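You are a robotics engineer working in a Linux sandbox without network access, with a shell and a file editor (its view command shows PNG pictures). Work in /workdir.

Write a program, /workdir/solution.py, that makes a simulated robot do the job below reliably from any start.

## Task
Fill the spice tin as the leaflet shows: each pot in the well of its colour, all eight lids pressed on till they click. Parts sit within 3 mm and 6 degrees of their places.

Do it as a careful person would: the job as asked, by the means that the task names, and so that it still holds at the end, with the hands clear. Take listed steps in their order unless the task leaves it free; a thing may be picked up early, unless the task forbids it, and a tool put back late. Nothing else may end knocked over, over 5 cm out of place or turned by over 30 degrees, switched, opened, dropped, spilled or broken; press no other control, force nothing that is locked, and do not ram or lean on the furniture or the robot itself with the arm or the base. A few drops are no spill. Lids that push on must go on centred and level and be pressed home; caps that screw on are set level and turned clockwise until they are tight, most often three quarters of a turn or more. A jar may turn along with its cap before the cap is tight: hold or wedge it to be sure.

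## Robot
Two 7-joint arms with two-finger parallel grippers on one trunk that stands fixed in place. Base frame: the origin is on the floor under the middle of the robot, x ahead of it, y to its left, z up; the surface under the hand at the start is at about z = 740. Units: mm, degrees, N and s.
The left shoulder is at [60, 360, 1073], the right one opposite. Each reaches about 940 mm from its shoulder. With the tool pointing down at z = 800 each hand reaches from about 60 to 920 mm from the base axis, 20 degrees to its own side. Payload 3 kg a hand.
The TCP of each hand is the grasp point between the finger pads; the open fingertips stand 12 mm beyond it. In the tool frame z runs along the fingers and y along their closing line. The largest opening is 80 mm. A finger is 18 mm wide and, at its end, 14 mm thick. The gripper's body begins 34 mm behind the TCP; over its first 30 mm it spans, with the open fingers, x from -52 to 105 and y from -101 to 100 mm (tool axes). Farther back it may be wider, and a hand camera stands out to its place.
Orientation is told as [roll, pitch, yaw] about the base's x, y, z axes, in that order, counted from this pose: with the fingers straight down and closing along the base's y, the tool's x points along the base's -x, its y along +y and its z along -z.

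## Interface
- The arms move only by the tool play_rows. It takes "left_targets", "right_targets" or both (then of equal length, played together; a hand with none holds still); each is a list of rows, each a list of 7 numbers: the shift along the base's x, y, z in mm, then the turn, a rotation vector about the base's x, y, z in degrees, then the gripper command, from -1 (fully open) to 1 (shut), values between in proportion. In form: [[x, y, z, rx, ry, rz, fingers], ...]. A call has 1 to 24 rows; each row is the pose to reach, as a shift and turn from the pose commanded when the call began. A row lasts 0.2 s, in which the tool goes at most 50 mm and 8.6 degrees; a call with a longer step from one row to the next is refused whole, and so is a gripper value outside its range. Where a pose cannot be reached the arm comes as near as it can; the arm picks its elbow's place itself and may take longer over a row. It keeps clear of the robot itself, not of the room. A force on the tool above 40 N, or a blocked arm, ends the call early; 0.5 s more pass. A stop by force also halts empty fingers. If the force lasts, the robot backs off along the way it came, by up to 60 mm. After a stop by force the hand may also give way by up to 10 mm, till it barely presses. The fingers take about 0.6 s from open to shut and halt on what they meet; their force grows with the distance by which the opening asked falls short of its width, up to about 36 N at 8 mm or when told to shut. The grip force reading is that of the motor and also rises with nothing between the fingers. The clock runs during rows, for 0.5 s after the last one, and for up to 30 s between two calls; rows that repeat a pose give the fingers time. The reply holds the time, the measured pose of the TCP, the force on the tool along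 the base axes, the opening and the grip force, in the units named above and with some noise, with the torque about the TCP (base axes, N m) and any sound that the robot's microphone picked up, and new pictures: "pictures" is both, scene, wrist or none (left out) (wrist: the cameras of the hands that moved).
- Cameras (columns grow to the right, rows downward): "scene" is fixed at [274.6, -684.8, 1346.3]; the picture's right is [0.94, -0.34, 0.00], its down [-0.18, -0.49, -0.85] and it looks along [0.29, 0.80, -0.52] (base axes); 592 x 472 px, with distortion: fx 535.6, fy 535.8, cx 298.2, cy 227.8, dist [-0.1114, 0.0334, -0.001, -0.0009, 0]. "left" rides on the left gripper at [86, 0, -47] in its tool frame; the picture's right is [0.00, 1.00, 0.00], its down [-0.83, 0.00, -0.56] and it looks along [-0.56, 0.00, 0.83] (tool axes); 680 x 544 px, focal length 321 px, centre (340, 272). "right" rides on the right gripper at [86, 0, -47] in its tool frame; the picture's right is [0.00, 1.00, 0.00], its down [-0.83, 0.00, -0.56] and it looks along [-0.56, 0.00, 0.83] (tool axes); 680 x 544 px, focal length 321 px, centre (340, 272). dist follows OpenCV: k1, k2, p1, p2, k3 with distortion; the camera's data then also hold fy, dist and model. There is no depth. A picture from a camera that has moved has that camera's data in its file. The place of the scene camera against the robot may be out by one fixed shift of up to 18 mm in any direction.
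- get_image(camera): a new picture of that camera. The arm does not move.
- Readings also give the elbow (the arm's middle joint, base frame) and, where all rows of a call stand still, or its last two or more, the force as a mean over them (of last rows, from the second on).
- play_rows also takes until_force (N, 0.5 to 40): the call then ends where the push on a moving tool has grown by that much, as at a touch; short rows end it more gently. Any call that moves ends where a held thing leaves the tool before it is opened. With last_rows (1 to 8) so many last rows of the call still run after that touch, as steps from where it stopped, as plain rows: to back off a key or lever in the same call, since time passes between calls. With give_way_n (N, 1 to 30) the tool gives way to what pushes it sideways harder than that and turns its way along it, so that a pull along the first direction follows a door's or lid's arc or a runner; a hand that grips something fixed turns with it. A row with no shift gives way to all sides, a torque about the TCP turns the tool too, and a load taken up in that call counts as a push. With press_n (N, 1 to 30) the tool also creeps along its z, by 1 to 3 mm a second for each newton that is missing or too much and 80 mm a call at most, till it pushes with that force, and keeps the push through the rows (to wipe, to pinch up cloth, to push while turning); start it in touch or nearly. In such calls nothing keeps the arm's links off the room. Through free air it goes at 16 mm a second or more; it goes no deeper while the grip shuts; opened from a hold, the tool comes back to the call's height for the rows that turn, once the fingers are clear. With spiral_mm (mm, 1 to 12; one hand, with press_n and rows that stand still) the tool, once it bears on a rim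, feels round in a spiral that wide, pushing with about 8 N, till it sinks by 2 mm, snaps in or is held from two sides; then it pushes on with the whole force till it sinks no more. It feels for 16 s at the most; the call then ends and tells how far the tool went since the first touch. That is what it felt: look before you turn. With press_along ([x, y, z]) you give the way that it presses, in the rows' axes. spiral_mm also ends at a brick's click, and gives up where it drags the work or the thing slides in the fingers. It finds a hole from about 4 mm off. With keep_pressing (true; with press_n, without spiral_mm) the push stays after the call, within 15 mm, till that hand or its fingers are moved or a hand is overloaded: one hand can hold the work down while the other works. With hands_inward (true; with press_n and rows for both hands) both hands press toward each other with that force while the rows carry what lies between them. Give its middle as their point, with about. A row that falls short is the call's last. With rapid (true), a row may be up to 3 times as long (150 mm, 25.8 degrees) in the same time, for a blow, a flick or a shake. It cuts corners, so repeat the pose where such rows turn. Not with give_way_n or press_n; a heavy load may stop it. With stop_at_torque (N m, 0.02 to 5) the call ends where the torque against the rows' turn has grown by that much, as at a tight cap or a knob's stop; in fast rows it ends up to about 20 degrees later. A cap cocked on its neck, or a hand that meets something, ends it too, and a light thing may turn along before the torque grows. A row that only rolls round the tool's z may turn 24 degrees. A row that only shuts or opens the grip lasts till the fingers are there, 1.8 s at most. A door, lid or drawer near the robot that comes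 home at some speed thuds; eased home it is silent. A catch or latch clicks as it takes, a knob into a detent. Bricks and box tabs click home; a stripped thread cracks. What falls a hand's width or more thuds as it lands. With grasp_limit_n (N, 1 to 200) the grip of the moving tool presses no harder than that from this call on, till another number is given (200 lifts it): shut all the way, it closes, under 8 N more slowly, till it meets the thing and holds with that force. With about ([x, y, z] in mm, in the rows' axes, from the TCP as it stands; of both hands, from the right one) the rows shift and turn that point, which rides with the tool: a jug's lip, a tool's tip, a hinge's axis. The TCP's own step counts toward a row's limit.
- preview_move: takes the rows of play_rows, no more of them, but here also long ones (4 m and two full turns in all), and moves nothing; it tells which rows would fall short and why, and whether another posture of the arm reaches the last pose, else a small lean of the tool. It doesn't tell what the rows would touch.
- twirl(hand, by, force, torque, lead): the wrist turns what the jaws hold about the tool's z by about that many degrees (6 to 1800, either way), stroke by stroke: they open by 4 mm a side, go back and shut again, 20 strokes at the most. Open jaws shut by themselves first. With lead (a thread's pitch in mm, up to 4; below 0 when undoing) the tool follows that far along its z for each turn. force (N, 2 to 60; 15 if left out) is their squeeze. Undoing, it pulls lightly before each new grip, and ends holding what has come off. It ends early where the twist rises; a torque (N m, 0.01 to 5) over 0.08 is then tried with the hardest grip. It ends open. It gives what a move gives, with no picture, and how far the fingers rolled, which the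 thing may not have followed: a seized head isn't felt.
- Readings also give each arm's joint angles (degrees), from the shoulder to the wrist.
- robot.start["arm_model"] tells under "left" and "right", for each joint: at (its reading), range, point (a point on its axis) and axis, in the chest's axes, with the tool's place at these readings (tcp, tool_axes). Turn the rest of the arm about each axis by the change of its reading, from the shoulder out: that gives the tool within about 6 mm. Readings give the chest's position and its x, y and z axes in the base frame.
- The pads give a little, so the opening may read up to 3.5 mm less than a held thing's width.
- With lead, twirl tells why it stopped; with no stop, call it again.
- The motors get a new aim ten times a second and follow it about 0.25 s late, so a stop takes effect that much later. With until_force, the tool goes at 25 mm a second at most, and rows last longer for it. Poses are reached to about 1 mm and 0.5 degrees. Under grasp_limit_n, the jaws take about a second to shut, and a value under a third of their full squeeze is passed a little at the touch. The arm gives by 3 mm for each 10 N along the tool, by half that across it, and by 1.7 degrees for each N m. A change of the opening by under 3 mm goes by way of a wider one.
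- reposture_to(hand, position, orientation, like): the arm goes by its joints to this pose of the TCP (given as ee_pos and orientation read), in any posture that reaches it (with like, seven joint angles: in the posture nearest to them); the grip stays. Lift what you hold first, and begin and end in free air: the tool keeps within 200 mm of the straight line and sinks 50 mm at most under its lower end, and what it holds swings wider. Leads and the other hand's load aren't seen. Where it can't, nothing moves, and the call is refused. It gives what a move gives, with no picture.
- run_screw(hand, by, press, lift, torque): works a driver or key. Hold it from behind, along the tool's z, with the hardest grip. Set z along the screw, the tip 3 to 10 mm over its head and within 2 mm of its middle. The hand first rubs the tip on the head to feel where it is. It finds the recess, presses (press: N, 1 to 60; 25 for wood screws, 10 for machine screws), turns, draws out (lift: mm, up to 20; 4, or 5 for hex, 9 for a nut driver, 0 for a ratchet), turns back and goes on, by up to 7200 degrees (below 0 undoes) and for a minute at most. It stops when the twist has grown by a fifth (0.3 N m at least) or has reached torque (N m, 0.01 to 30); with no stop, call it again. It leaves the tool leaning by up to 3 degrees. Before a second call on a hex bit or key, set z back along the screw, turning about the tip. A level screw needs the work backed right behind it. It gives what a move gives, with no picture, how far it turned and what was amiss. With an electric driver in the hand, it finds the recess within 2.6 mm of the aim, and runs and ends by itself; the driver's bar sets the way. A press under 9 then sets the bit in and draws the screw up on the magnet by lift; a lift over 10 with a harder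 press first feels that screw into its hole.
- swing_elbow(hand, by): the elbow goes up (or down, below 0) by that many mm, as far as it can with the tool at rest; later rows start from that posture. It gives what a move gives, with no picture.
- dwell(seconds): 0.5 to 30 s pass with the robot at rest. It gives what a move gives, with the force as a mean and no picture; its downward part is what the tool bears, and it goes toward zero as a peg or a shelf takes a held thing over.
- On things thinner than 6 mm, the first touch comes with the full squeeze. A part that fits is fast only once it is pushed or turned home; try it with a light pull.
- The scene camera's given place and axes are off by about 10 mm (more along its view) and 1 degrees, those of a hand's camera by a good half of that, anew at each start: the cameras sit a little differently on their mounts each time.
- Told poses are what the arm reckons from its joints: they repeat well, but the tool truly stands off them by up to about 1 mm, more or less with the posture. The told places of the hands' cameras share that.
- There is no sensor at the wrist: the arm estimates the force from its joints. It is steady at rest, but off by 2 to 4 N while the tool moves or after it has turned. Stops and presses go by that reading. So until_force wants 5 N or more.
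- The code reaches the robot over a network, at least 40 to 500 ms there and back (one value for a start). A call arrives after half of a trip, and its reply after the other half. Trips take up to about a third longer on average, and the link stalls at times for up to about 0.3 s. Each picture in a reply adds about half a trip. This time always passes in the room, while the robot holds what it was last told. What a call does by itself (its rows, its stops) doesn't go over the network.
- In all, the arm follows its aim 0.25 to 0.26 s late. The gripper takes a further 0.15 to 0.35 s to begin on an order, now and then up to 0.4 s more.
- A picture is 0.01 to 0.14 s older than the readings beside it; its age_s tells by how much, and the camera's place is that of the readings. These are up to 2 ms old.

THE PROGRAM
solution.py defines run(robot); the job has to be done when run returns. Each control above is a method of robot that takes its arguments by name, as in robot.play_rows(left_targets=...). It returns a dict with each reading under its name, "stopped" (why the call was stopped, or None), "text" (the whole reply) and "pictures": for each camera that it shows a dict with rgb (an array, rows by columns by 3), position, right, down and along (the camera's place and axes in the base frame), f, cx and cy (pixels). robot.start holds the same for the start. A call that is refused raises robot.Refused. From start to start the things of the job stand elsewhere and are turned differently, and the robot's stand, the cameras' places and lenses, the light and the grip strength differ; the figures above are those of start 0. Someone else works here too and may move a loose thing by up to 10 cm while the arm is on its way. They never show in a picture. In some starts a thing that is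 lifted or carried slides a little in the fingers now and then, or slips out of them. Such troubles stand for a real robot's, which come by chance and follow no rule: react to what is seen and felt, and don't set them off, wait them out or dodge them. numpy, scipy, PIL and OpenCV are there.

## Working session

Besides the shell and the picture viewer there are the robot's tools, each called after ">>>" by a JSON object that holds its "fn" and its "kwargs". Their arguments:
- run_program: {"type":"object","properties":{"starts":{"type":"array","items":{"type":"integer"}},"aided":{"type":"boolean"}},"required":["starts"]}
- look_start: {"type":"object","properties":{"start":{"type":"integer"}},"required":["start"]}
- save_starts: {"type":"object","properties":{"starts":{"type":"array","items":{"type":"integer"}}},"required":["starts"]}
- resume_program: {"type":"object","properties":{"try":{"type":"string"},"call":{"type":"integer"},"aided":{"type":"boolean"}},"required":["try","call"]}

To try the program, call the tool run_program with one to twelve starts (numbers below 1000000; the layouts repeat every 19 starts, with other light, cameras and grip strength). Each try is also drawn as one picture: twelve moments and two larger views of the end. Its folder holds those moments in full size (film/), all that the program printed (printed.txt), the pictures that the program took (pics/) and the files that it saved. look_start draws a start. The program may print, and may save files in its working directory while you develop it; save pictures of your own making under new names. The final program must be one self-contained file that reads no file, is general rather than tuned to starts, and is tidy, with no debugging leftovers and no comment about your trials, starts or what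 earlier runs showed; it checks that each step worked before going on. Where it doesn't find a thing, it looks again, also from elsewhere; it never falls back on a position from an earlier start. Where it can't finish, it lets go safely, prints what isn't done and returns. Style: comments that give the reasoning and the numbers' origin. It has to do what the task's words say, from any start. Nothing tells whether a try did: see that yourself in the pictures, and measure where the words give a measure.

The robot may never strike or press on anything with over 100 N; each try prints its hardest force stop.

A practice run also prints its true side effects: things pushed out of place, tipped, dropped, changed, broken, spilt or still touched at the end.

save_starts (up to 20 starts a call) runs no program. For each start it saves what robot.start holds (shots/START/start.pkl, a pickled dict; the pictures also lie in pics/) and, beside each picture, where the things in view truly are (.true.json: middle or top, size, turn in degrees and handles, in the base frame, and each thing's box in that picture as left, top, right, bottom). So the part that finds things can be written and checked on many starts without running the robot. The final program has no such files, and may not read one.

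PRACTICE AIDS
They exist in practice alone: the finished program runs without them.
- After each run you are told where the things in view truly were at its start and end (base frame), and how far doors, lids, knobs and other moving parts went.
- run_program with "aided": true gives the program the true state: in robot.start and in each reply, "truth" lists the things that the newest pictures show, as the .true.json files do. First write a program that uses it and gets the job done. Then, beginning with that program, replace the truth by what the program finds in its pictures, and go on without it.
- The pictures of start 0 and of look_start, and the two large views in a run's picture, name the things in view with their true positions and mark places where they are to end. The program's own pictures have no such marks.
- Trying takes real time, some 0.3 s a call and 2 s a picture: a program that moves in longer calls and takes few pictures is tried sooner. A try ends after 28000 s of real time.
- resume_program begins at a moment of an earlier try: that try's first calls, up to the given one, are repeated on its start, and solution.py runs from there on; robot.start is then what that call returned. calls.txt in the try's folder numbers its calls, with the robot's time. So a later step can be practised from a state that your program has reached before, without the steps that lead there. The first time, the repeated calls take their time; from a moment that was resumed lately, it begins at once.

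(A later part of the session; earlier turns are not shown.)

```bash
cd /workdir && cat src/d_plan.py src/e_arm.py
```

```text
# ------------------------------------------------------------------------------ planning

SHOULDERS = {"left": np.array([60.0, 360, 1073]), "right": np.array([60.0, -360, 1073])}
SIDES = {"left": 1, "right": -1}
PARKED = {side: np.array([340.0, sign * 370, 1080]) for side, sign in SIDES.items()}
FLANGE = 207.0          # from the TCP up the hand's axis to the level of the wrist
HANDS_APART = 290.0     # nearer to the parked hand than this, the robot holds the other one back
ROOMY = 12.0            # a clearance beyond which more is no better


def hull_points(corners, spacing):
    """Points on the bottom and the sides of a piece given by its lower and upper rectangle."""
    corners = np.array(corners, float)

    def between(a, b):
        return np.linspace(a, b, int(np.ceil(np.linalg.norm(b - a, axis=-1).max() / spacing)) + 1)
    sides = [between(a, b) for level in between(corners[:4], corners[4:]) for a, b in zip(level, np.roll(level, 1, 0))]
    bottom = between(between(corners[0], corners[1]), between(corners[3], corners[2])).reshape(-1, 3)
    return np.unique(np.vstack([*sides, bottom]), axis=0)


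# Palm, cable box, camera and its stalk, each drawn 3 wider and 1 lower than measured.
BODY_PIECES = [slab(-23, 23, -104, 104, 33) + slab(-23, 23, -104, 104, 80),
               slab(25, 55, -21, 21, 44) + slab(25, 55, -21, 21, 83),
               slab(-111, -69, -16, 16, 47) + slab(-111, -69, -16, 16, 82),
               slab(-72, -28, -9, 9, 68) + slab(-72, -28, -9, 9, 69),
               slab(-35, 35, -104, 104, 88) + slab(-35, 35, -104, 104, 100)]
FINGER_POINTS = np.vstack([hull_points(piece, 5) for piece in finger_pieces(0.01)])
BODY_POINTS = np.vstack([hull_points(piece, 8) for piece in BODY_PIECES])


def hand_points(R, p, gaps):
    """Surface points of the hand for each of many poses and openings."""
    fingers = FINGER_POINTS + np.multiply.outer(gaps / 2, np.sign(FINGER_POINTS) * Y)
    R = np.swapaxes(R, 1, 2)
    return np.concatenate([fingers @ R, BODY_POINTS @ R], 1) + p[:, None]


def distance_to(thing, points, girth=0.0):
    """How far points (or level discs) are from the thing; what is under a standing one counts as inside."""
    x, y, inner, outer, bottom, top = thing.shape.solids.T[:, :, None]
    px, py, pz = thing.pose.local(points).T
    radial = np.hypot(px - x, py - y)
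    sideways = np.maximum(radial - outer, inner - radial) - girth
    return np.maximum(np.maximum(sideways, pz - top), (bottom if thing.fallen else -12) - pz).min(0)


def clearance(R, p, gaps, things, room=None):
    """The hand's least distance from the things and the room, for each of many poses."""
    points = hand_points(R, p, gaps)
    least = np.full(len(p), ROOMY)
    if room:
        least = np.minimum(least, room.clearance(points).min(1))
    ceiling = max(thing.middle[2] + thing.shape.height for thing in things) + ROOMY
    owner, points = np.nonzero(points[..., 2] < ceiling)[0], points[points[..., 2] < ceiling]
    for thing in things:
        span = thing.shape.radius + 2 * ROOMY
        if apart(p.T, thing.middle).min() < span + 130:
            top = thing.shape.height + ROOMY
            near = (points @ thing.pose.R[:, 2] < thing.pose.p @ thing.pose.R[:, 2] + top)
            near[near] = apart(points[near].T, thing.middle) < span
            np.minimum.at(least, owner[near], distance_to(thing, points[near]))
    return least


def wrist_turn(side, yaw, p):
    """The last joint's angle (range -209 to 119) at which the hand has this yaw at this place."""
    return wrap(SIDES[side] * (yaw - heading((p - SHOULDERS[side]).T)) + 45) - 45


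def wrist_of(side, flange, axis):
    """The wrist's place, its hinge (pointing left) and the forearm's direction, with the elbow up.

    From the arm model: the wrist is 88 beside the hand's axis, upper arm and forearm span 327
    and 393, and the forearm's own axis runs 12 degrees steeper than its span.
    """
    forearm = SHOULDERS[side] - flange
    left = np.cross(forearm, Z)
    for _ in range(3):
        hinge = unit(np.cross(forearm, axis))
        hinge *= np.sign(dot(hinge, left))[:, None]
        wrist = flange + 88 * np.cross(axis, hinge)
        stretch = np.linalg.norm(SHOULDERS[side] - wrist, axis=1, keepdims=True)
        back = (SHOULDERS[side] - wrist) / stretch
        bend = np.arccos(np.clip((stretch ** 2 + 393 ** 2 - 327 ** 2) / (2 * 393 * stretch), -1, 1)) + np.radians(12)
        forearm = back * np.cos(bend) + unit(Z - back * back[:, 2:]) * np.sin(bend)
    return wrist, hinge, forearm


def strain(side, R, p, things=()):
    """The cost of many hand poses for one arm: infinite where it cannot take them."""
    axis = R[:, :, 2]
    flange = p + FLANGE * axis
    wrist, hinge, forearm = wrist_of(side, flange, axis)
    stretch = np.linalg.norm(wrist - SHOULDERS[side], axis=1)
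    bend = heading((dot(forearm, axis), dot(np.cross(forearm, axis), hinge)))       # its range ends at -33
    possible = (stretch < 715) & (stretch > 240) & (bend > -25) & (axis[:, 2] > 0.2)
    possible &= apart(flange.T, PARKED[side] * (1, -1, 1)) > HANDS_APART
    # The last joint's angle: as paths reckon it, from the hand's yaw, and as it is.
    twist = wrist_turn(side, heading((R[:, 0, 0] + R[:, 1, 1], R[:, 1, 0] - R[:, 0, 1])), p)
    possible &= abs(twist + 45) < 170
    twist += wrap(SIDES[side] * heading((dot(hinge, R[:, :, 1]), dot(hinge, R[:, :, 0]))) - twist)
    possible &= abs(twist + 45) < 146
    # The wrist's housing is a drum, 55 in radius at the most, that stands out by 110 toward the robot's middle.
    for out, radius in ((0, 62), (55, 62), (110, 50)):
        underside = wrist - SIDES[side] * out * hinge - radius * Z
        possible &= underside[:, 2] > BOARD + 20
        for thing in things:
            possible &= distance_to(thing, underside, girth=radius * (not thing.fallen)) > 0
    return np.where(possible, (np.maximum(stretch - 690, 0) / 14) ** 2 + (twist / 150) ** 2, np.inf)


class Grasps:
    """Ways to hold a part, as arrays: the hand's pose in its frame, width, the hand's lean, cost."""

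    def __init__(self, rows):
        self.R, self.p, self.width, self.lean, self.cost = (np.array(column, float) for column in zip(*rows))

    def clear_of(self, thing):
        """Those in which nothing but the pads comes near the thing."""
        fits = clearance(thing.pose.R @ self.R, thing.pose.apply(self.p), self.width + 4, [thing]) > 1.2
        return Grasps(itertools.compress(zip(self.R, self.p, self.width, self.lean, self.cost), fits))

    def pose(self, i):
        return Pose(self.p[i], self.R[i])


def standing_grasps(shape, *holds):
    """The ways to hold a part that stands.

    A hold is (point between the pads, lowest level for the fingertips, width, turns of the hand
    about the part's axis, greatest lean, reluctance). The hand leans only about its closing
    line, so that the pads stay flat on the part.
    """
    rows = []
    for point, lowest, width, spins, most, reluctance in holds:
        for lean, spin in itertools.product(range(-most, most + 1, 5), spins):
            R, a = turn(spin * Z) @ turn(lean * Y), np.radians(abs(lean))
            p = point + R[:, 2] * (FINGERTIP + (lowest - point[2] + 9 * np.sin(a)) / np.cos(a))
            blind = (min(lean + 10, 0) / 8) ** 2                # leaning back, the camera sees parts edge-on
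            rows.append((R, p, width, lean, reluctance + abs(lean) / 9 + (lean / 20) ** 2 + blind))
    return Grasps(rows).clear_of(Thing("", shape, Pose()))


ALL_ROUND = range(0, 360, 4)


def measure_grasps(shape):
    """By the handle if possible, else by the bowl, above the 4 mm ring that it goes into."""
    top, radius = shape.height, shape.tubes[0, 3]
    return standing_grasps(shape, ((0, 0, top - 1), 5.5, 2 * radius, ALL_ROUND, 45, 3),
                           *[((x, 0, top - 1), top - 7, 10, (0, 180), 35, x / 50) for x in (36, 48, 60, 76)])


GRASPS = {POT: standing_grasps(POT, ((0, 0, 32), 25, 50, ALL_ROUND, 25, 0), ((0, 0, 35), 31, 50, ALL_ROUND, 0, 6)),
          POT_LID: standing_grasps(POT_LID, ((0, 0, 21.5), 11, 17, ALL_ROUND, 25, 0)),
          PLATE: standing_grasps(PLATE, ((0, 0, 18), 6, 22, ALL_ROUND, 20, 0)),
          BIG_LID: standing_grasps(BIG_LID, ((0, 0, 42), 31, 30, ALL_ROUND, 20, 0)),
          PURPLE: measure_grasps(PURPLE), STEEL: measure_grasps(STEEL)}
WIDE, NARROW = 18.0, 5.0        # how much wider than the part the fingers open: at ease, and when cramped


# The round body of each part that can fall over: diameter, height, and the level to grip across.
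BODIES = {POT: (50, 38, 22), POT_LID: (55, 8.5, 4.5), PURPLE: (40, 15, 9), STEEL: (28, 11, 6)}
RELEASES = np.array([turn(lean * Y) for lean in range(-50, 76, 5)])


def release_costs(shape, R, p):
    """For many grasps and each of the RELEASES: how far from standing the part is, and the TCP's height."""
    up = RELEASES[:, 2] @ np.swapaxes(R, 1, 2)                  # in the part's frame
    heights = up @ shape.points[::3].T - up @ p[:, :, None]
    level = np.maximum(-heights.min(2), 3 - (np.r_[FINGER_POINTS, BODY_POINTS] @ RELEASES[:, 2].T).min(0))
    tilt = np.degrees(np.arccos(up[..., 2].clip(-1, 1)))
    return (tilt / 20) ** 2 + (level + heights.mean(2)) / 4, level


def fallen_grasps(thing):
    """Ways to hold a fallen part, across its body or by its two faces; cheap ones let it be stood up."""
    diameter, height, level = BODIES[thing.shape]
    vertical, rows = thing.pose.R[2], []
    for closing in (*towards(heading(vertical) + np.arange(0, 360, 10)), Z, -Z):
        if abs(closing @ vertical) < 0.4:                       # steeper, the palm would meet the table
            up = unit(vertical - (closing @ vertical) * closing)
            point, width = (height / 2 * Z + (diameter / 2 - 10) * up, height) if closing[2] else (level * Z, diameter)
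            for lean in range(-50, 51, 5):
                R = np.c_[np.cross(closing, up), closing, up] @ turn(lean * Y)
                most = 1 / np.max(abs(up @ R) / (6.5, 1, 10.3))  # the point has to stay on the pads
                rows += [(R, point + rise * up, width, lean, rise / 3 + abs(lean) / 30) for rise in (3, 7, most)]
    grasps = Grasps(rows).clear_of(thing)
    grasps.cost += release_costs(thing.shape, grasps.R, grasps.p)[0].min(1)
    return grasps


def pot_drop(lean):
    """The palm would meet the tin's rim: a pot is let go this high, already inside its well's ring."""
    return 5.5 + 0.32 * abs(lean)


def costs(R, p, gaps, things, room):
    """For each arm, the cost of many hand poses: strain, and nearness to anything."""
    by_side = {side: strain(side, R, p, things) for side in SIDES}
    usable = np.isfinite(np.minimum(*by_side.values()))
    nearness = np.full(len(p), np.inf)
    if usable.any():
        free = clearance(R[usable], p[usable], gaps[usable], things, room)
        nearness[usable] = np.where(free > 0.8, 8 / np.maximum(free, 0.8), np.inf)
    return {side: value + nearness for side, value in by_side.items()}


def grasp_costs(thing, things, room, in_well=False, grasps=None):
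    """The costs of all grasps of the thing where it is."""
    grasps = grasps or GRASPS[thing.shape]
    p = thing.pose.apply(grasps.p) + in_well * np.outer(pot_drop(grasps.lean), Z)
    return costs(thing.pose.R @ grasps.R, p, grasps.width + NARROW, things, room)


def best_carry(shape, here, there):
    """The cheapest (cost, side, grasp) that serves at both ends; a round part may end at any turn."""
    grasps, options = GRASPS[shape], []
    for side in SIDES:
        arrival = there[side].copy()
        if shape.round:
            for lean in np.unique(grasps.lean):
                arrival[grasps.lean == lean] = arrival[grasps.lean == lean].min()
        total = here[side] + arrival + grasps.cost
        options.append((total.min(), side, total.argmin()))
    return min(options)


# -------------------------------------------------------------------------------- motion

TRAVEL_LEVEL = BOARD + RIM + 14         # hand and load stay above this on their way


class Setback(Exception):
    """A step did not work out; the job can go on after a fresh look."""


class Arm:
    def __init__(self, robot, side, readings):
        self.robot, self.side, self.readings = robot, side, readings    # both arms share the readings
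        self.mount = NOMINAL_MOUNT
        self.opening = 80.0             # as commanded
        self.load = None                # the held thing, with its pose in the hand
        self.give = np.zeros(3)         # how far a press has left the hand behind its command
        self.clicked = False

    @property
    def pose(self):
        angles = self.readings[self.side + "_orientation"]
        return Pose(self.readings[self.side + "_ee_pos"], Rotation.from_euler("xyz", angles, degrees=True).as_matrix())

    @property
    def gap(self):
        return self.readings[self.side + "_finger_gap"]

    def call(self, control, **arguments):
        self.readings.update(getattr(self.robot, control)(**arguments))
        self.clicked |= "snap" in self.readings["text"]
        if self.load and (self.gap < 2 or "left the tool" in self.readings["text"]):
            self.load = None
            raise Setback("it slipped out of the fingers")

    def look(self):
        self.call("get_image", camera=self.side)
        return View(self.readings["pictures"][self.side], self.pose.p, self.gap, self.mount)

    def play(self, poses, **options):
        """One call of rows. They count from the measured pose, which also takes out any sag."""
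        start, self.give = self.pose.shifted(self.give), np.zeros(3)
        rows = [[*map(float, np.r_[pose.p - start.p, turn_vector(pose.R @ start.R.T)]), 1 - self.opening / 40]
                for pose in poses]
        try:
            self.call("play_rows", **{self.side + "_targets": rows}, **options)
        except self.robot.Refused as refusal:
            raise Setback(f"a move was refused ({refusal})") from refusal

    def set_opening(self, opening):
        self.opening = float(min(opening, 80))
        self.play([self.pose] * 2)

    def path(self, start, end, step):
        """Rows on the straight line, turning the way that the last joint has room for."""
        def angles(pose):
            yaw = heading(pose.p - SHOULDERS[self.side]) + SIDES[self.side] * wrist_turn(self.side, pose.yaw, pose.p)
            return np.r_[turn_vector(pose.R @ turn(-yaw * Z))[:2], yaw]
        first, last = angles(start), angles(end)
        count = int(max(np.linalg.norm(end.p - start.p) / step, np.linalg.norm(last - first) / 7)) + 1
        return [Pose(p, turn(a * (1, 1, 0)) @ turn(a * Z))
                for p, a in zip(np.linspace(start.p, end.p, count + 1), np.linspace(first, last, count + 1))][1:]

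    def move(self, *waypoints):
        """Through free air, more slowly with a load."""
        rows = [row for start, end in zip((self.pose, *waypoints), waypoints)
                for row in self.path(start, end, 25 if self.load else 40)]
        for i in range(0, len(rows), 12):
            self.play(rows[i:i + 12] + rows[-1:] * (i + 12 >= len(rows)))
            if self.readings["stopped"]:
                raise Setback(f"the {self.side} arm was stopped ({self.readings['stopped']})")
            if len(rows) > 4:
                self.keep_elbow_up()
        if np.linalg.norm(self.pose.p - rows[-1].p) > 5:
            raise Setback(f"the {self.side} arm fell short")

    def keep_elbow_up(self):
        """Left to itself the elbow drifts sideways, where it could meet the wall."""
        shoulder = SHOULDERS[self.side]
        sideways = towards(heading(self.pose.apply(FLANGE * Z) - shoulder) + 90)
        if abs((self.readings[self.side + "_elbow"] - shoulder) @ sideways) > 55:
            with contextlib.suppress(self.robot.Refused):
                self.call("swing_elbow", hand=self.side, by=150)

    def over(self, pose):
        """The pose raised, if need be, until hand and load are above the tin."""
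        low = hand_points(pose.R[None], pose.p[None], np.array([max(self.gap, self.opening)]))[..., 2].min()
        if self.load:
            low = min(low, pose.apply(self.load.points)[:, 2].min())
        return pose.shifted(max(TRAVEL_LEVEL - low, 0) * Z)

    def travel(self, pose):
        """Straight up, then across to above the pose."""
        self.move(self.over(self.pose), self.over(pose))

    def feel_to(self, pose, force=8, step=5):
        """Go slowly toward the pose and stop at a touch; return how much of the way is left."""
        way = np.linalg.norm(pose.p - self.pose.p)
        self.play(self.path(self.pose, pose, max(step, way / 23)), until_force=force)
        rest = pose.p - self.pose.p
        if not self.readings["stopped"] and 1.5 < np.linalg.norm(rest) < 20:
            self.give = rest
        return np.linalg.norm(rest)

    def let_go(self):
        """Open just enough, rise, and return what was held, with its pose in the room."""
        thing, self.load = self.load.at(self.pose @ self.load.pose), None
        self.set_opening(self.gap + NARROW)
        self.move(self.over(self.pose.shifted(75 * Z)))
        return thing

    def park(self):
        if np.linalg.norm(self.pose.p - PARKED[self.side]) > 10:
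            self.travel(Pose(PARKED[self.side]))
```

```bash
cd /workdir && sed -n 1,300p src/f_job.py
```

```text
# ------------------------------------------------------------------------------- the job

# A lid's skirt, and the force with which it is pressed: they were heard to click at 5 and 13 N.
PRESSES = {POT_LID: (6, 14), BIG_LID: (10, 23)}


class Slot:
    """A place for a thing of this name, in the tin or on the part in another slot."""

    def __init__(self, name, shape, at, on=None, label=None):
        self.name, self.shape, self.at, self.on, self.label = name, shape, np.array(at), on, label or name
        self.filled = False

    @property
    def seat(self):
        """The part's pose in the tin's frame."""
        return self.on.seat.shifted(self.at) if self.on else Pose(self.at)


class Job:
    def __init__(self, robot):
        readings = dict(robot.start)
        self.arms = {side: Arm(robot, side, readings) for side in SIDES}
        self.arm = self.arms["left"]    # the one at work
        self.tin = self.room = None
        self.scans = itertools.count()
        self.slid = np.zeros(3)         # how far the tin has been slid out of the way
        self.loose = []                 # the parts found so far that are neither held nor in their slots
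        self.pots = [Slot(name, POT, at + WELL_FLOOR * Z, label=name + " pot") for name, at in WELLS.items()]
        self.lids = [Slot("pot lid", POT_LID, LID_SEAT * Z, pot, pot.label + "'s lid") for pot in self.pots]
        self.plate = Slot("inner plate", PLATE, LEDGE * Z)
        self.measures = [Slot("purple measure", PURPLE, (*PURPLE_RING, PLATE_TOP), self.plate),
                         Slot("steel measure", STEEL, (*STEEL_RING, PLATE_TOP), self.plate)]
        self.big_lid = Slot("big lid", BIG_LID, BIG_LID_SEAT * Z)
        self.slots = [*self.pots, *self.lids, self.plate, *self.measures, self.big_lid]

    # What is where

    def part_in(self, slot):
        return Thing(slot.name, slot.shape, self.tin.pose @ slot.seat)

    def seated(self):
        return [self.part_in(slot) for slot in self.slots if slot.filled]

    def others(self, thing=None):
        return [other for other in (self.tin, *self.seated(), *self.loose) if other is not thing]

    def use(self, side):
        """That arm, with the other one out of its way."""
        for arm in self.arms.values():
            if arm.side != side:
                arm.park()
        self.arm = self.arms[side]
        return self.arm

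    # Looking

    def get_bearings(self):
        """Calibrate both cameras and find tin and board, from high above the table's near edge."""
        views = []
        for spread in (0, 60):
            for side, sign in SIDES.items():
                arm, own = self.use(side), []
                arm.set_opening(80)
                for x, y, z, pitch in ((500, 300, 1120, 10), (560, 240, 1080, 22), (560, 100, 1100, 5)):
                    arm.travel(Pose((x + spread, sign * (y - spread), z), turn(pitch * Y)))
                    own.append(arm.look())
                self.calibrate(arm, own)
                views += own
            for tin in search([TIN], views):
                self.tin = Thing("tin", TIN, turned_by_colour(tin, nearest_views(views, tin.middle)).pose)
                self.room = Room(views, tin)
                return views
        raise Setback("the tin is not to be seen")

    def calibrate(self, arm, views):
        mount, value = find_mount(views)
        if value < LIKELY:
            raise Setback(f"the {arm.side} camera does not show its fingers")
        arm.mount = mount
        for view in views:
            view.set_mount(mount)

    def scan(self, points, times, views=()):
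        """Take pictures until each point is in so many of them, counting the given ones."""
        def sees(view):
            sight = view.camera.p - points
            return view.shows(points, [self.tin]) & (np.linalg.norm(sight, axis=1) < np.minimum(430, 1.5 * sight[:, 2]))

        lacking = np.full(len(points), times) - sum(sees(view) for view in views)
        offset = 25 * towards(137 * next(self.scans))           # no two scans look from the same places
        poses = [Pose(offset + (x, y, 990), turn(yaw * Z) @ turn(pitch * Y))
                 for x in range(480, 841, 60) for y in self.room.middle[1] + np.arange(-420, 421, 70)
                 for yaw, pitch in ((0, 20), (0, 0), (0, -15), (-75, 0), (75, 0))]
        R, p = np.array([pose.R for pose in poses]), np.array([pose.p for pose in poses])
        options = []
        for side, cost in costs(R, p, np.full(len(p), 80), [self.tin], self.room).items():
            arm = self.arms[side]
            arm.set_opening(80)
            trial = arm.look()
            for i in np.flatnonzero(cost < 2):
                trial.camera = poses[i] @ arm.mount
                options.append((side, poses[i], sees(trial)))
        chosen = []
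        while options:
            side, pose, seen = max(options, key=lambda option: lacking.clip(0) @ option[2] / (1 + abs(option[1].yaw) / 300))
            if lacking.clip(0) @ seen < 0.015 * len(points):
                break
            chosen.append((side, pose))
            lacking -= seen
            options = [option for option in options if apart(option[1].p, pose.p) > 1]
        fresh = []
        for side, pose in sorted(chosen, key=lambda entry: (entry[0], entry[1].p[1])):
            self.use(side).travel(pose)
            fresh.append(self.arms[side].look())
        return [*views, *fresh]

    def table_points(self):
        (x, y), (half_x, half_y) = self.room.middle, self.room.SIZE / 2
        return np.array(list(itertools.product(np.arange(x - half_x - 100, x + half_x + 10, 30),
                                               np.arange(y - half_y - 80, y + half_y + 90, 30), [BOARD + 15])))

    def missing(self):
        """The empty slots for which no part is known."""
        spare, slots = [thing.name for thing in self.loose], []
        for slot in self.slots:
            if not slot.filled:
                if slot.name in spare:
                    spare.remove(slot.name)
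                else:
                    slots.append(slot)
        return slots

    def take_stock(self, views, **options):
        """Add the missing parts that these views show: large ones first, as they bear small circles."""
        leaflet = self.room.far_corner[0] + 12                  # its drawings can pass for parts
        for large in (True, False):
            slots = [slot for slot in self.missing() if slot.shape.large == large]
            found = search([slot.shape for slot in slots], views, self.others(), leaflet, **options)
            for thing in found:
                thing.name = next(slot.name for slot in slots if slot.shape is thing.shape)
            name_pots([thing for thing in found if thing.shape is POT],
                      [slot.name for slot in slots if slot.shape is POT], views, self.others())
            self.loose += found

    def find_missing(self, near=None):
        """Search round where something was last, in the tin too; failing that, the whole table."""
        points = self.table_points()
        for area in ([] if near is None else [points[apart(points.T, near) < 140]]) + [points]:
            if self.missing() and len(area):
                views = self.scan(area, 3)
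                self.take_stock(views)
                self.take_stock(views, levels=BOARD + np.array([18, 42, 66, 90]))

    def filled_tin(self):
        """The tin with all that sits in it, as one thing."""
        def gathered(kind):
            return np.vstack([getattr(TIN, kind)] + [getattr(slot.shape, kind) + tube(0, *slot.seat.p[[2, 2]], 0, slot.seat.p)
                                                     for slot in self.slots if slot.filled])
        return Thing("tin", Shape(gathered("tubes"), gathered("blocks")), self.tin.pose)

    def track_tin(self, views, others=()):
        """Bring the tin's pose up to date; say whether it was seen about where it was."""
        views = nearest_views(views, self.tin.middle, count=3)
        seen = fit(self.filled_tin(), views, others, (5, 5, 0.5, 0, 0, 5), widths=(7, 5, 3, 2, 1.5, 1.5))
        if support(seen, views, others) < 0.3:
            return False
        self.tin.pose = seen.pose
        return True

    def views_of_tin(self):
        """Two close views of the tin, from either side."""
        side = min(SIDES, key=lambda side: apart(self.tin.pose.p, SHOULDERS[side]) - 100 * (side == self.arm.side))
        arm, views = self.use(side), []
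        out = heading(self.tin.pose.p - SHOULDERS[side])
        back = max(30, apart(self.tin.pose.p, SHOULDERS[side]) - 770)
        arm.set_opening(80)
        for yaw in (-35, 35):
            arm.travel(upright(self.tin.pose.p - back * towards(out) + 190 * Z, out + yaw))
            views.append(arm.look())
        return views

    def locate_tin(self, views):
        """Track the tin in these views; if it has been moved, seek its wall and then its turn."""
        covered = any(thing.shape.large and apart(thing.pose.p, self.tin.pose.p) < 100 for thing in self.loose)
        if self.track_tin(views, self.loose) or covered:
            return
        points = self.table_points()
        views = self.scan(points[apart(points.T, self.tin.pose.p) < 200], 2, views)
        for wall in search([TIN_WALL], views, self.loose):
            views = nearest_views(views, wall.middle)
            tin = spun(self.filled_tin().at(upright(wall.pose.p)), views)
            if not self.plate.filled:
                tin = turned_by_colour(tin, views, [slot.name for slot in self.pots if slot.filled])
            self.tin.pose = tin.pose
        if not self.track_tin(views, self.loose):
            raise Setback("the tin is not to be seen")

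    def recheck(self, thing, views):
        """Refine a loose thing's pose in close views."""
        others, steps = self.others(thing), np.arange(-6, 6.1, 0.75)
        seen = best_of(thing, [thing.pose.shifted((dx, dy, 0)) for dx in steps for dy in steps], views, others)
        if not thing.shape.round:
            seen = best_of(seen, [Pose(seen.pose.p, turn(yaw * Z) @ seen.pose.R) for yaw in np.arange(-12, 12, 0.4)],
                           views, others)
        seen = fit(seen, views, others, FLAT if thing.pose.tilt < 0.1 else (3, 3, 0.2, 0.5, 0.5, 3))
        if support(seen, views, others) < FAINT:
            raise Setback("it is not where it was")
        thing.pose = seen.pose

    def check_load(self):
        """Find the load's pose in the hand from a new picture; return both."""
        arm, view = self.arm, self.arm.look()
        held = in_the_hand(arm.load, view, [self.tin])
        arm.load.pose = view.hand.inverse() @ held.pose
        return view, held

    def part_at(self, slot, views):
        """The part that the views show in or on the slot, or None."""
        self.track_tin(views, [self.part_in(slot)])
        return in_or_askew(self.part_in(slot), views, [self.tin, *self.seated()])

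    def accept(self, thing, slot):
        """Mark the slot as filled if the thing sits in it within the task's 3 mm and 6 degrees."""
        due = self.part_in(slot)
        offset = due.pose.inverse() @ thing.pose
        if np.linalg.norm(thing.middle - due.middle) < 3 and offset.tilt < 6 and (slot.shape.round or abs(offset.yaw) < 6):
            slot.at = slot.at + offset.p * (1, 1, 0)
            slot.filled = True

    # Planning

    def plan(self, thing, slot):
        """The arm, the grasp and, if the slot cannot be served from where the thing is, a stopover."""
        others = self.others(thing)
        here = grasp_costs(thing, others, self.room)
        there = grasp_costs(thing.at(self.tin.pose @ slot.seat), others, self.room, thing.shape is POT)
        cost, side, grasp = best_carry(thing.shape, here, there)
        best = cost, side, grasp, None
        if cost > 10 and all(min(table.min() for table in end.values()) < np.inf for end in (here, there)):
            for pose in self.stopovers(thing)[:10]:
                between = grasp_costs(thing.at(pose), others, self.room)
                first, side, grasp = best_carry(thing.shape, here, between)
                cost = max(first, best_carry(thing.shape, between, there)[0]) + 4
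                if cost < best[0]:
                    best = cost, side, grasp, pose
        return best

    def stopovers(self, thing):
        """A few free, level places for the thing that both arms reach, the handiest first."""
        footprint = thing.shape.points[::5] * (1, 1, 0)
        others = [other for other in (self.tin, *self.loose) if other is not thing]
        yaws = (thing.pose.yaw,) if thing.shape.round else range(0, 360, 45)
        options = []
        for x, y, yaw in itertools.product(range(420, 760, 20), range(-200, 401, 25), yaws):
            pose = upright((x, y, BOARD), yaw)
            outside = self.room.off_board(pose.apply(footprint))
            if outside.max() > -6:                              # not wholly on the board
                if outside.min() < 20 or outside.max() > 190:   # across its edge, or the table's
                    continue
                pose = pose.at_height(TABLE)
            free = min(distance_to(other, pose.apply(footprint)).min() for other in others)
            if free > 15 and min(apart(pose.p, parked) for parked in PARKED.values()) > HANDS_APART + 10:
                reach = max(apart(pose.p, shoulder) for shoulder in SHOULDERS.values())
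                options.append((max(reach - 680, 0) - 2 * min(free, 100) + 0.1 * apart(pose.p, thing.pose.p), pose))
        places = []
        for _, pose in sorted(options, key=lambda option: option[0]):
            if all(apart(pose.p, old.p) > 100 or abs(wrap(pose.yaw - old.yaw)) > 1 for old in places):
                places.append(pose)
        return places[:30]

    # Handling

    def pick(self, thing, grasps, grasp):
        """Look closely, grip and check the grip. If that fails, the thing counts as missing."""
        arm, hold, width = self.arm, grasps.pose(grasp), grasps.width[grasp]
        hand = thing.pose @ hold
        gaps = width + np.linspace(WIDE, NARROW, 6)
        free = clearance(np.tile(hand.R, (6, 1, 1)), np.tile(hand.p, (6, 1)), gaps, self.others(), self.room)
        arm.set_opening(gaps[np.argmax(np.minimum(free, 2.5).round(1))])
        way_out = unit(Z - hand.R[2, 1] * hand.R[:, 1])         # as upright as the pads allow
        arm.travel(hand.shifted(90 * way_out))
        self.loose.remove(thing)
        far = arm.look()
        self.recheck(thing, [far])
        if arm.feel_to((thing.pose @ hold).shifted(32 * way_out)) > 3:
            raise Setback("something is in the hand's way")
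        near = arm.look()
        self.recheck(thing, [near])
        self.recheck(thing, [near, far])
        if arm.feel_to(thing.pose @ hold, step=3) > 3:
            raise Setback("something is in the hand's way")
        arm.set_opening(0)
        if not -4.5 < arm.gap - width < 2:                      # the pads give by up to 3.5
            raise Setback("the fingers missed it")
        arm.load = thing.at(arm.pose.inverse() @ thing.pose)

    def best_spin(self, goal, attitude=Pose()):
```

```bash
cd /workdir && sed -n 301,570p src/f_job.py
```

```text
        """The turn about the goal's axis with which the load is best brought there, or None."""
        arm = self.arm
        spins = [upright((0, 0, 0), spin) @ attitude for spin in (ALL_ROUND if arm.load.shape.round else (0,))]
        poses = [goal @ spin @ arm.load.pose.inverse() for spin in spins]
        R, p = np.array([pose.R for pose in poses]), np.array([pose.p for pose in poses])
        cost = costs(R, p, np.full(len(p), arm.gap + NARROW), self.others(), self.room)[arm.side]
        return spins[cost.argmin()] if cost.min() < np.inf else None

    def lower_to(self, pose):
        """Bring the load down to this pose, or till it touches."""
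        hand = pose @ self.arm.load.pose.inverse()
        self.arm.travel(hand)
        if self.arm.feel_to(hand.shifted(10 * Z)) < 3:
            self.arm.feel_to(hand.shifted(-1 * Z), force=6, step=1.5)

    def set_down(self, places):
        """Stand the load on the first of the places that suits the way it is held."""
        arm = self.arm
        for place in places:
            spin = self.best_spin(place)
            if spin:
                arm.travel(place @ spin @ arm.load.pose.inverse())
                self.check_load()
                self.lower_to(place @ spin)
                self.loose.append(arm.let_go().at(place))
                return
        self.topple(places)

    def topple(self, places):
        """Let the load go as nearly upright and as low as the hand allows, so that it tips onto its foot."""
        arm, hold = self.arm, self.arm.load.pose.inverse()
        (cost,), (level,) = release_costs(arm.load.shape, hold.R[None], hold.p[None])
        for i, place in itertools.product(np.argsort(cost), places):
            pose = Pose(level[i] * Z, RELEASES[i]) @ arm.load.pose
            spin = self.best_spin(place, upright(pose.p * (1, 1, 0), pose.yaw).inverse() @ pose)
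            if spin:
                break
        else:
            raise Setback("there is no place to put it down")
        self.lower_to(place @ spin)
        thing, arm.load = arm.load.at(place @ spin), None
        arm.set_opening(arm.gap + WIDE)
        if abs(hold.R[2, 1]) > 0.9 and not thing.shape.round:
            # A measure on its side can only be held by its faces: a fingertip tips it over instead.
            arm.move(arm.pose.at_height(thing.points[:, 2].max() + FINGERTIP - 6))
            arm.feel_to(arm.pose.shifted(-(WIDE / 2 + BODIES[thing.shape][0]) * unit(thing.pose.R[:, 2] * (1, 1, 0))))
        arm.move(arm.pose.shifted(80 * arm.pose.R[:, 2]))       # what leans on the hand slides off it
        arm.move(arm.over(arm.pose))
        self.find_missing(place.p)

    def stand_up(self, thing):
        """Take a fallen thing to a free place and turn it as far toward upright as one grasp allows."""
        grasps = fallen_grasps(thing)
        tables = grasp_costs(thing, self.others(thing), self.room, grasps=grasps)
        cost, side, grasp = min((np.min(table + grasps.cost), side, np.argmin(table + grasps.cost))
                                for side, table in tables.items())
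        if cost == np.inf:
            self.loose.remove(thing)
            raise Setback("the hand cannot get at it")
        self.use(side)
        self.pick(thing, grasps, grasp)
        self.topple(self.stopovers(thing))

    def take_aim(self):
        """Update load and tin from one picture of both; say whether the load has kept its place."""
        before = self.arm.load.pose
        view, held = self.check_load()
        if not held.shape.large and not self.track_tin([view], [held]):
            raise Setback("the tin is not where it was")
        slide = before.inverse() @ self.arm.load.pose
        return np.linalg.norm(slide.p) < 3 and slide.tilt < 4

    def lower_into(self, slot):
        """Aim twice, lower, and press a lid; say whether the part went home."""
        arm = self.arm
        seat = slot.seat.shifted(pot_drop(arm.load.pose.tilt) * Z) if slot.shape is POT else slot.seat
        spin = self.best_spin(self.tin.pose @ seat)
        if not spin:
            raise Setback("it cannot be put in as it is held")

        def aim(above):
            return (self.tin.pose @ seat @ spin @ arm.load.pose.inverse()).shifted(above * Z)

        arm.travel(aim(60))
        if not self.take_aim() or arm.feel_to(aim(24)) > 3 or not self.take_aim():
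            return False
        arm.move(aim(20))
        if slot.shape not in PRESSES:
            return arm.feel_to(aim(0), force=7, step=1.5) < 3
        skirt, force = PRESSES[slot.shape]
        if arm.feel_to(aim(skirt), force=7, step=2) < 3:
            arm.feel_to(aim(-0.8 * force), force, step=1.5)     # the arm gives by some 0.6 mm a newton
        return arm.clicked

    def put_in(self, slot):
        arm = self.arm
        if not any(self.lower_into(slot) for _ in range(3)):
            raise Setback("it did not go home")
        arm.let_go()
        arm.set_opening(80)
        # Plate and measures have more play, and one view tells their height poorly.
        seen = self.part_at(slot, [arm.look()] if slot.shape.round else self.views_of_tin())
        if seen:
            self.accept(seen, slot)
        if not slot.filled:
            raise Setback("it is not seen to sit right")

    def room_for(self, thing, slot, cost):
        """The shift of the tin that best lowers the cost of bringing the thing to its slot, or None."""
        start, best = self.tin.pose, (cost, None)
        for distance, angle in itertools.product(range(45, 171, 25), (180, 155, 205, 135, 225, 120, 240)):
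            place = start.shifted(distance * towards(angle))
            way = np.linspace(start.p, place.p, 6)[1:]
            free = all(distance_to(other, way, TIN.radius).min() > 4 for other in self.loose)
            if free and self.room.off_board(place.p) < -TIN.radius and distance / 10 + 5 < best[0]:
                self.tin.pose = place
                cost = self.plan(thing, slot)[0] + distance / 10
                if cost < best[0]:
                    best = cost, place.p - start.p
        self.tin.pose = start
        return best[1]

    def slide_tin(self, by):
        """By the knob of the inner plate, which sits inside the wall and keyed to it."""
        plate, riding = self.part_in(self.plate), [self.tin, *self.seated()]
        here = grasp_costs(plate, self.others(), self.room)
        there = grasp_costs(plate.at(plate.pose.shifted(by)),
                            self.loose + [other.at(other.pose.shifted(by)) for other in riding], self.room)
        cost, side, grasp = best_carry(PLATE, here, there)
        if cost == np.inf:
            raise Setback("the tin cannot be slid")
        arm, hold = self.use(side), self.plate.seat @ GRASPS[PLATE].pose(grasp)
        arm.set_opening(32)
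        arm.travel((self.tin.pose @ hold).shifted(70 * Z))
        if not self.track_tin([arm.look()]):
            raise Setback("the tin is not where it was")
        if arm.feel_to(self.tin.pose @ hold) > 3:
            raise Setback("something is in the hand's way")
        arm.set_opening(0)
        start = arm.pose
        arm.feel_to(start.shifted(by), force=20)
        went = (arm.pose.p - start.p) * (1, 1, 0)
        self.tin.pose, self.slid = self.tin.pose.shifted(went), self.slid + went
        arm.set_opening(32)
        arm.move(arm.pose.shifted(70 * Z))
        self.locate_tin(self.views_of_tin())

    def choose(self, slot):
        """The part for the slot. The lids farthest from the left arm go to the wells nearest the right."""
        things = sorted((thing for thing in self.loose if thing.name == slot.name),
                        key=lambda thing: -apart(thing.pose.p, SHOULDERS["left"]))
        slots = sorted((other for other in self.slots if other.name == slot.name and not other.filled),
                       key=lambda other: apart(self.tin.pose.apply(other.seat.p), SHOULDERS["right"]))
        return things[min(slots.index(slot), len(things) - 1)] if things else None

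    def advance(self, slot):
        """One step that brings a part nearer to the slot."""
        if slot is self.big_lid and np.linalg.norm(self.slid) > 15:
            return self.slide_tin(-self.slid)
        thing = self.choose(slot)
        if not thing:
            raise Setback("it is not to be seen")
        cost, side, grasp, stopover = self.plan(thing, slot)
        if cost == np.inf and thing.fallen and not thing.shape.large:
            return self.stand_up(thing)
        if cost > 18 and slot in self.measures:
            by = self.room_for(thing, slot, cost)
            if by is not None:
                return self.slide_tin(by)
        if cost == np.inf:
            self.loose.remove(thing)
            raise Setback("the hand cannot get at it")
        if slot.shape.large and not stopover:                   # once held, it hides the tin
            self.locate_tin(self.views_of_tin())
        self.use(side)
        self.pick(thing, GRASPS[thing.shape], grasp)
        if stopover:
            self.set_down([stopover])
        else:
            self.put_in(slot)

    def free_hand(self):
        """Put down what is still held, and lift the hand clear."""
        arm = self.arm
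        if arm.load:
            self.set_down(self.stopovers(arm.load.at(arm.pose @ arm.load.pose)))
        elif arm.opening == 0:
            arm.set_opening(arm.gap + NARROW)
        arm.move(arm.over(arm.pose))

    def recover(self, slot):
        """After a setback, find out anew where the tin and the part are."""
        last_seen = self.arm.pose.p
        self.free_hand()
        slot.filled = slot.shape in PRESSES and any(arm.clicked for arm in self.arms.values())
        views = self.views_of_tin()
        if not slot.shape.large:
            self.locate_tin(views)
        lost = any(other.name == slot.name for other in self.missing())
        if lost and not slot.filled and apart(last_seen, self.part_in(slot).pose.p) < 90:
            seen = self.part_at(slot, views)
            if seen and slot.shape not in PRESSES:
                self.accept(seen, slot)
            if seen and not slot.filled:
                self.loose.append(seen)
        self.find_missing(last_seen)

    def fill(self, slot):
        for arm in self.arms.values():
            arm.clicked = False
        upset = False
        for _ in range(9):
            try:
                if upset:
                    self.recover(slot)
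                upset = False
                if not slot.filled:
                    self.advance(slot)
                if slot.filled:
                    return
            except Setback as setback:
                print(f"{slot.label}: {setback}")
                upset = True
        raise Setback(f"the {slot.label} could not be put in")

    def survey(self):
        views = self.get_bearings()
        views = self.scan(self.table_points(), 3, views)
        self.track_tin(views)
        self.take_stock(views)
        self.find_missing()

    def work(self):
        """The leaflet's order. Among pots and lids the far ones go first, while the view is free."""
        def far_first(slots):
            return sorted(slots, key=lambda slot: -self.part_in(slot).pose.p[0])

        self.survey()
        for slot in (self.pots[0], *far_first(self.pots[1:]), *far_first(self.lids),
                     self.plate, *self.measures, self.big_lid):
            self.fill(slot)

    def wind_up(self):
        """End with both hands empty and clear, whatever went before."""
        with contextlib.suppress(Setback):
            self.free_hand()
        with contextlib.suppress(Setback):
            if self.arm.load:
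                self.arm.feel_to(self.arm.pose.at_height(TABLE), force=6)
                self.arm.let_go()
        for arm in self.arms.values():
            with contextlib.suppress(Setback):
                arm.park()


def run(robot):
    job = Job(robot)
    try:
        job.work()
    except Setback as setback:
        print(f"Stopped: {setback}.")
    finally:
        job.wind_up()
    undone = [slot.label for slot in job.slots if not slot.filled]
    print("Not done: " + ", ".join(undone) if undone else "The tin is filled and shut.")
```

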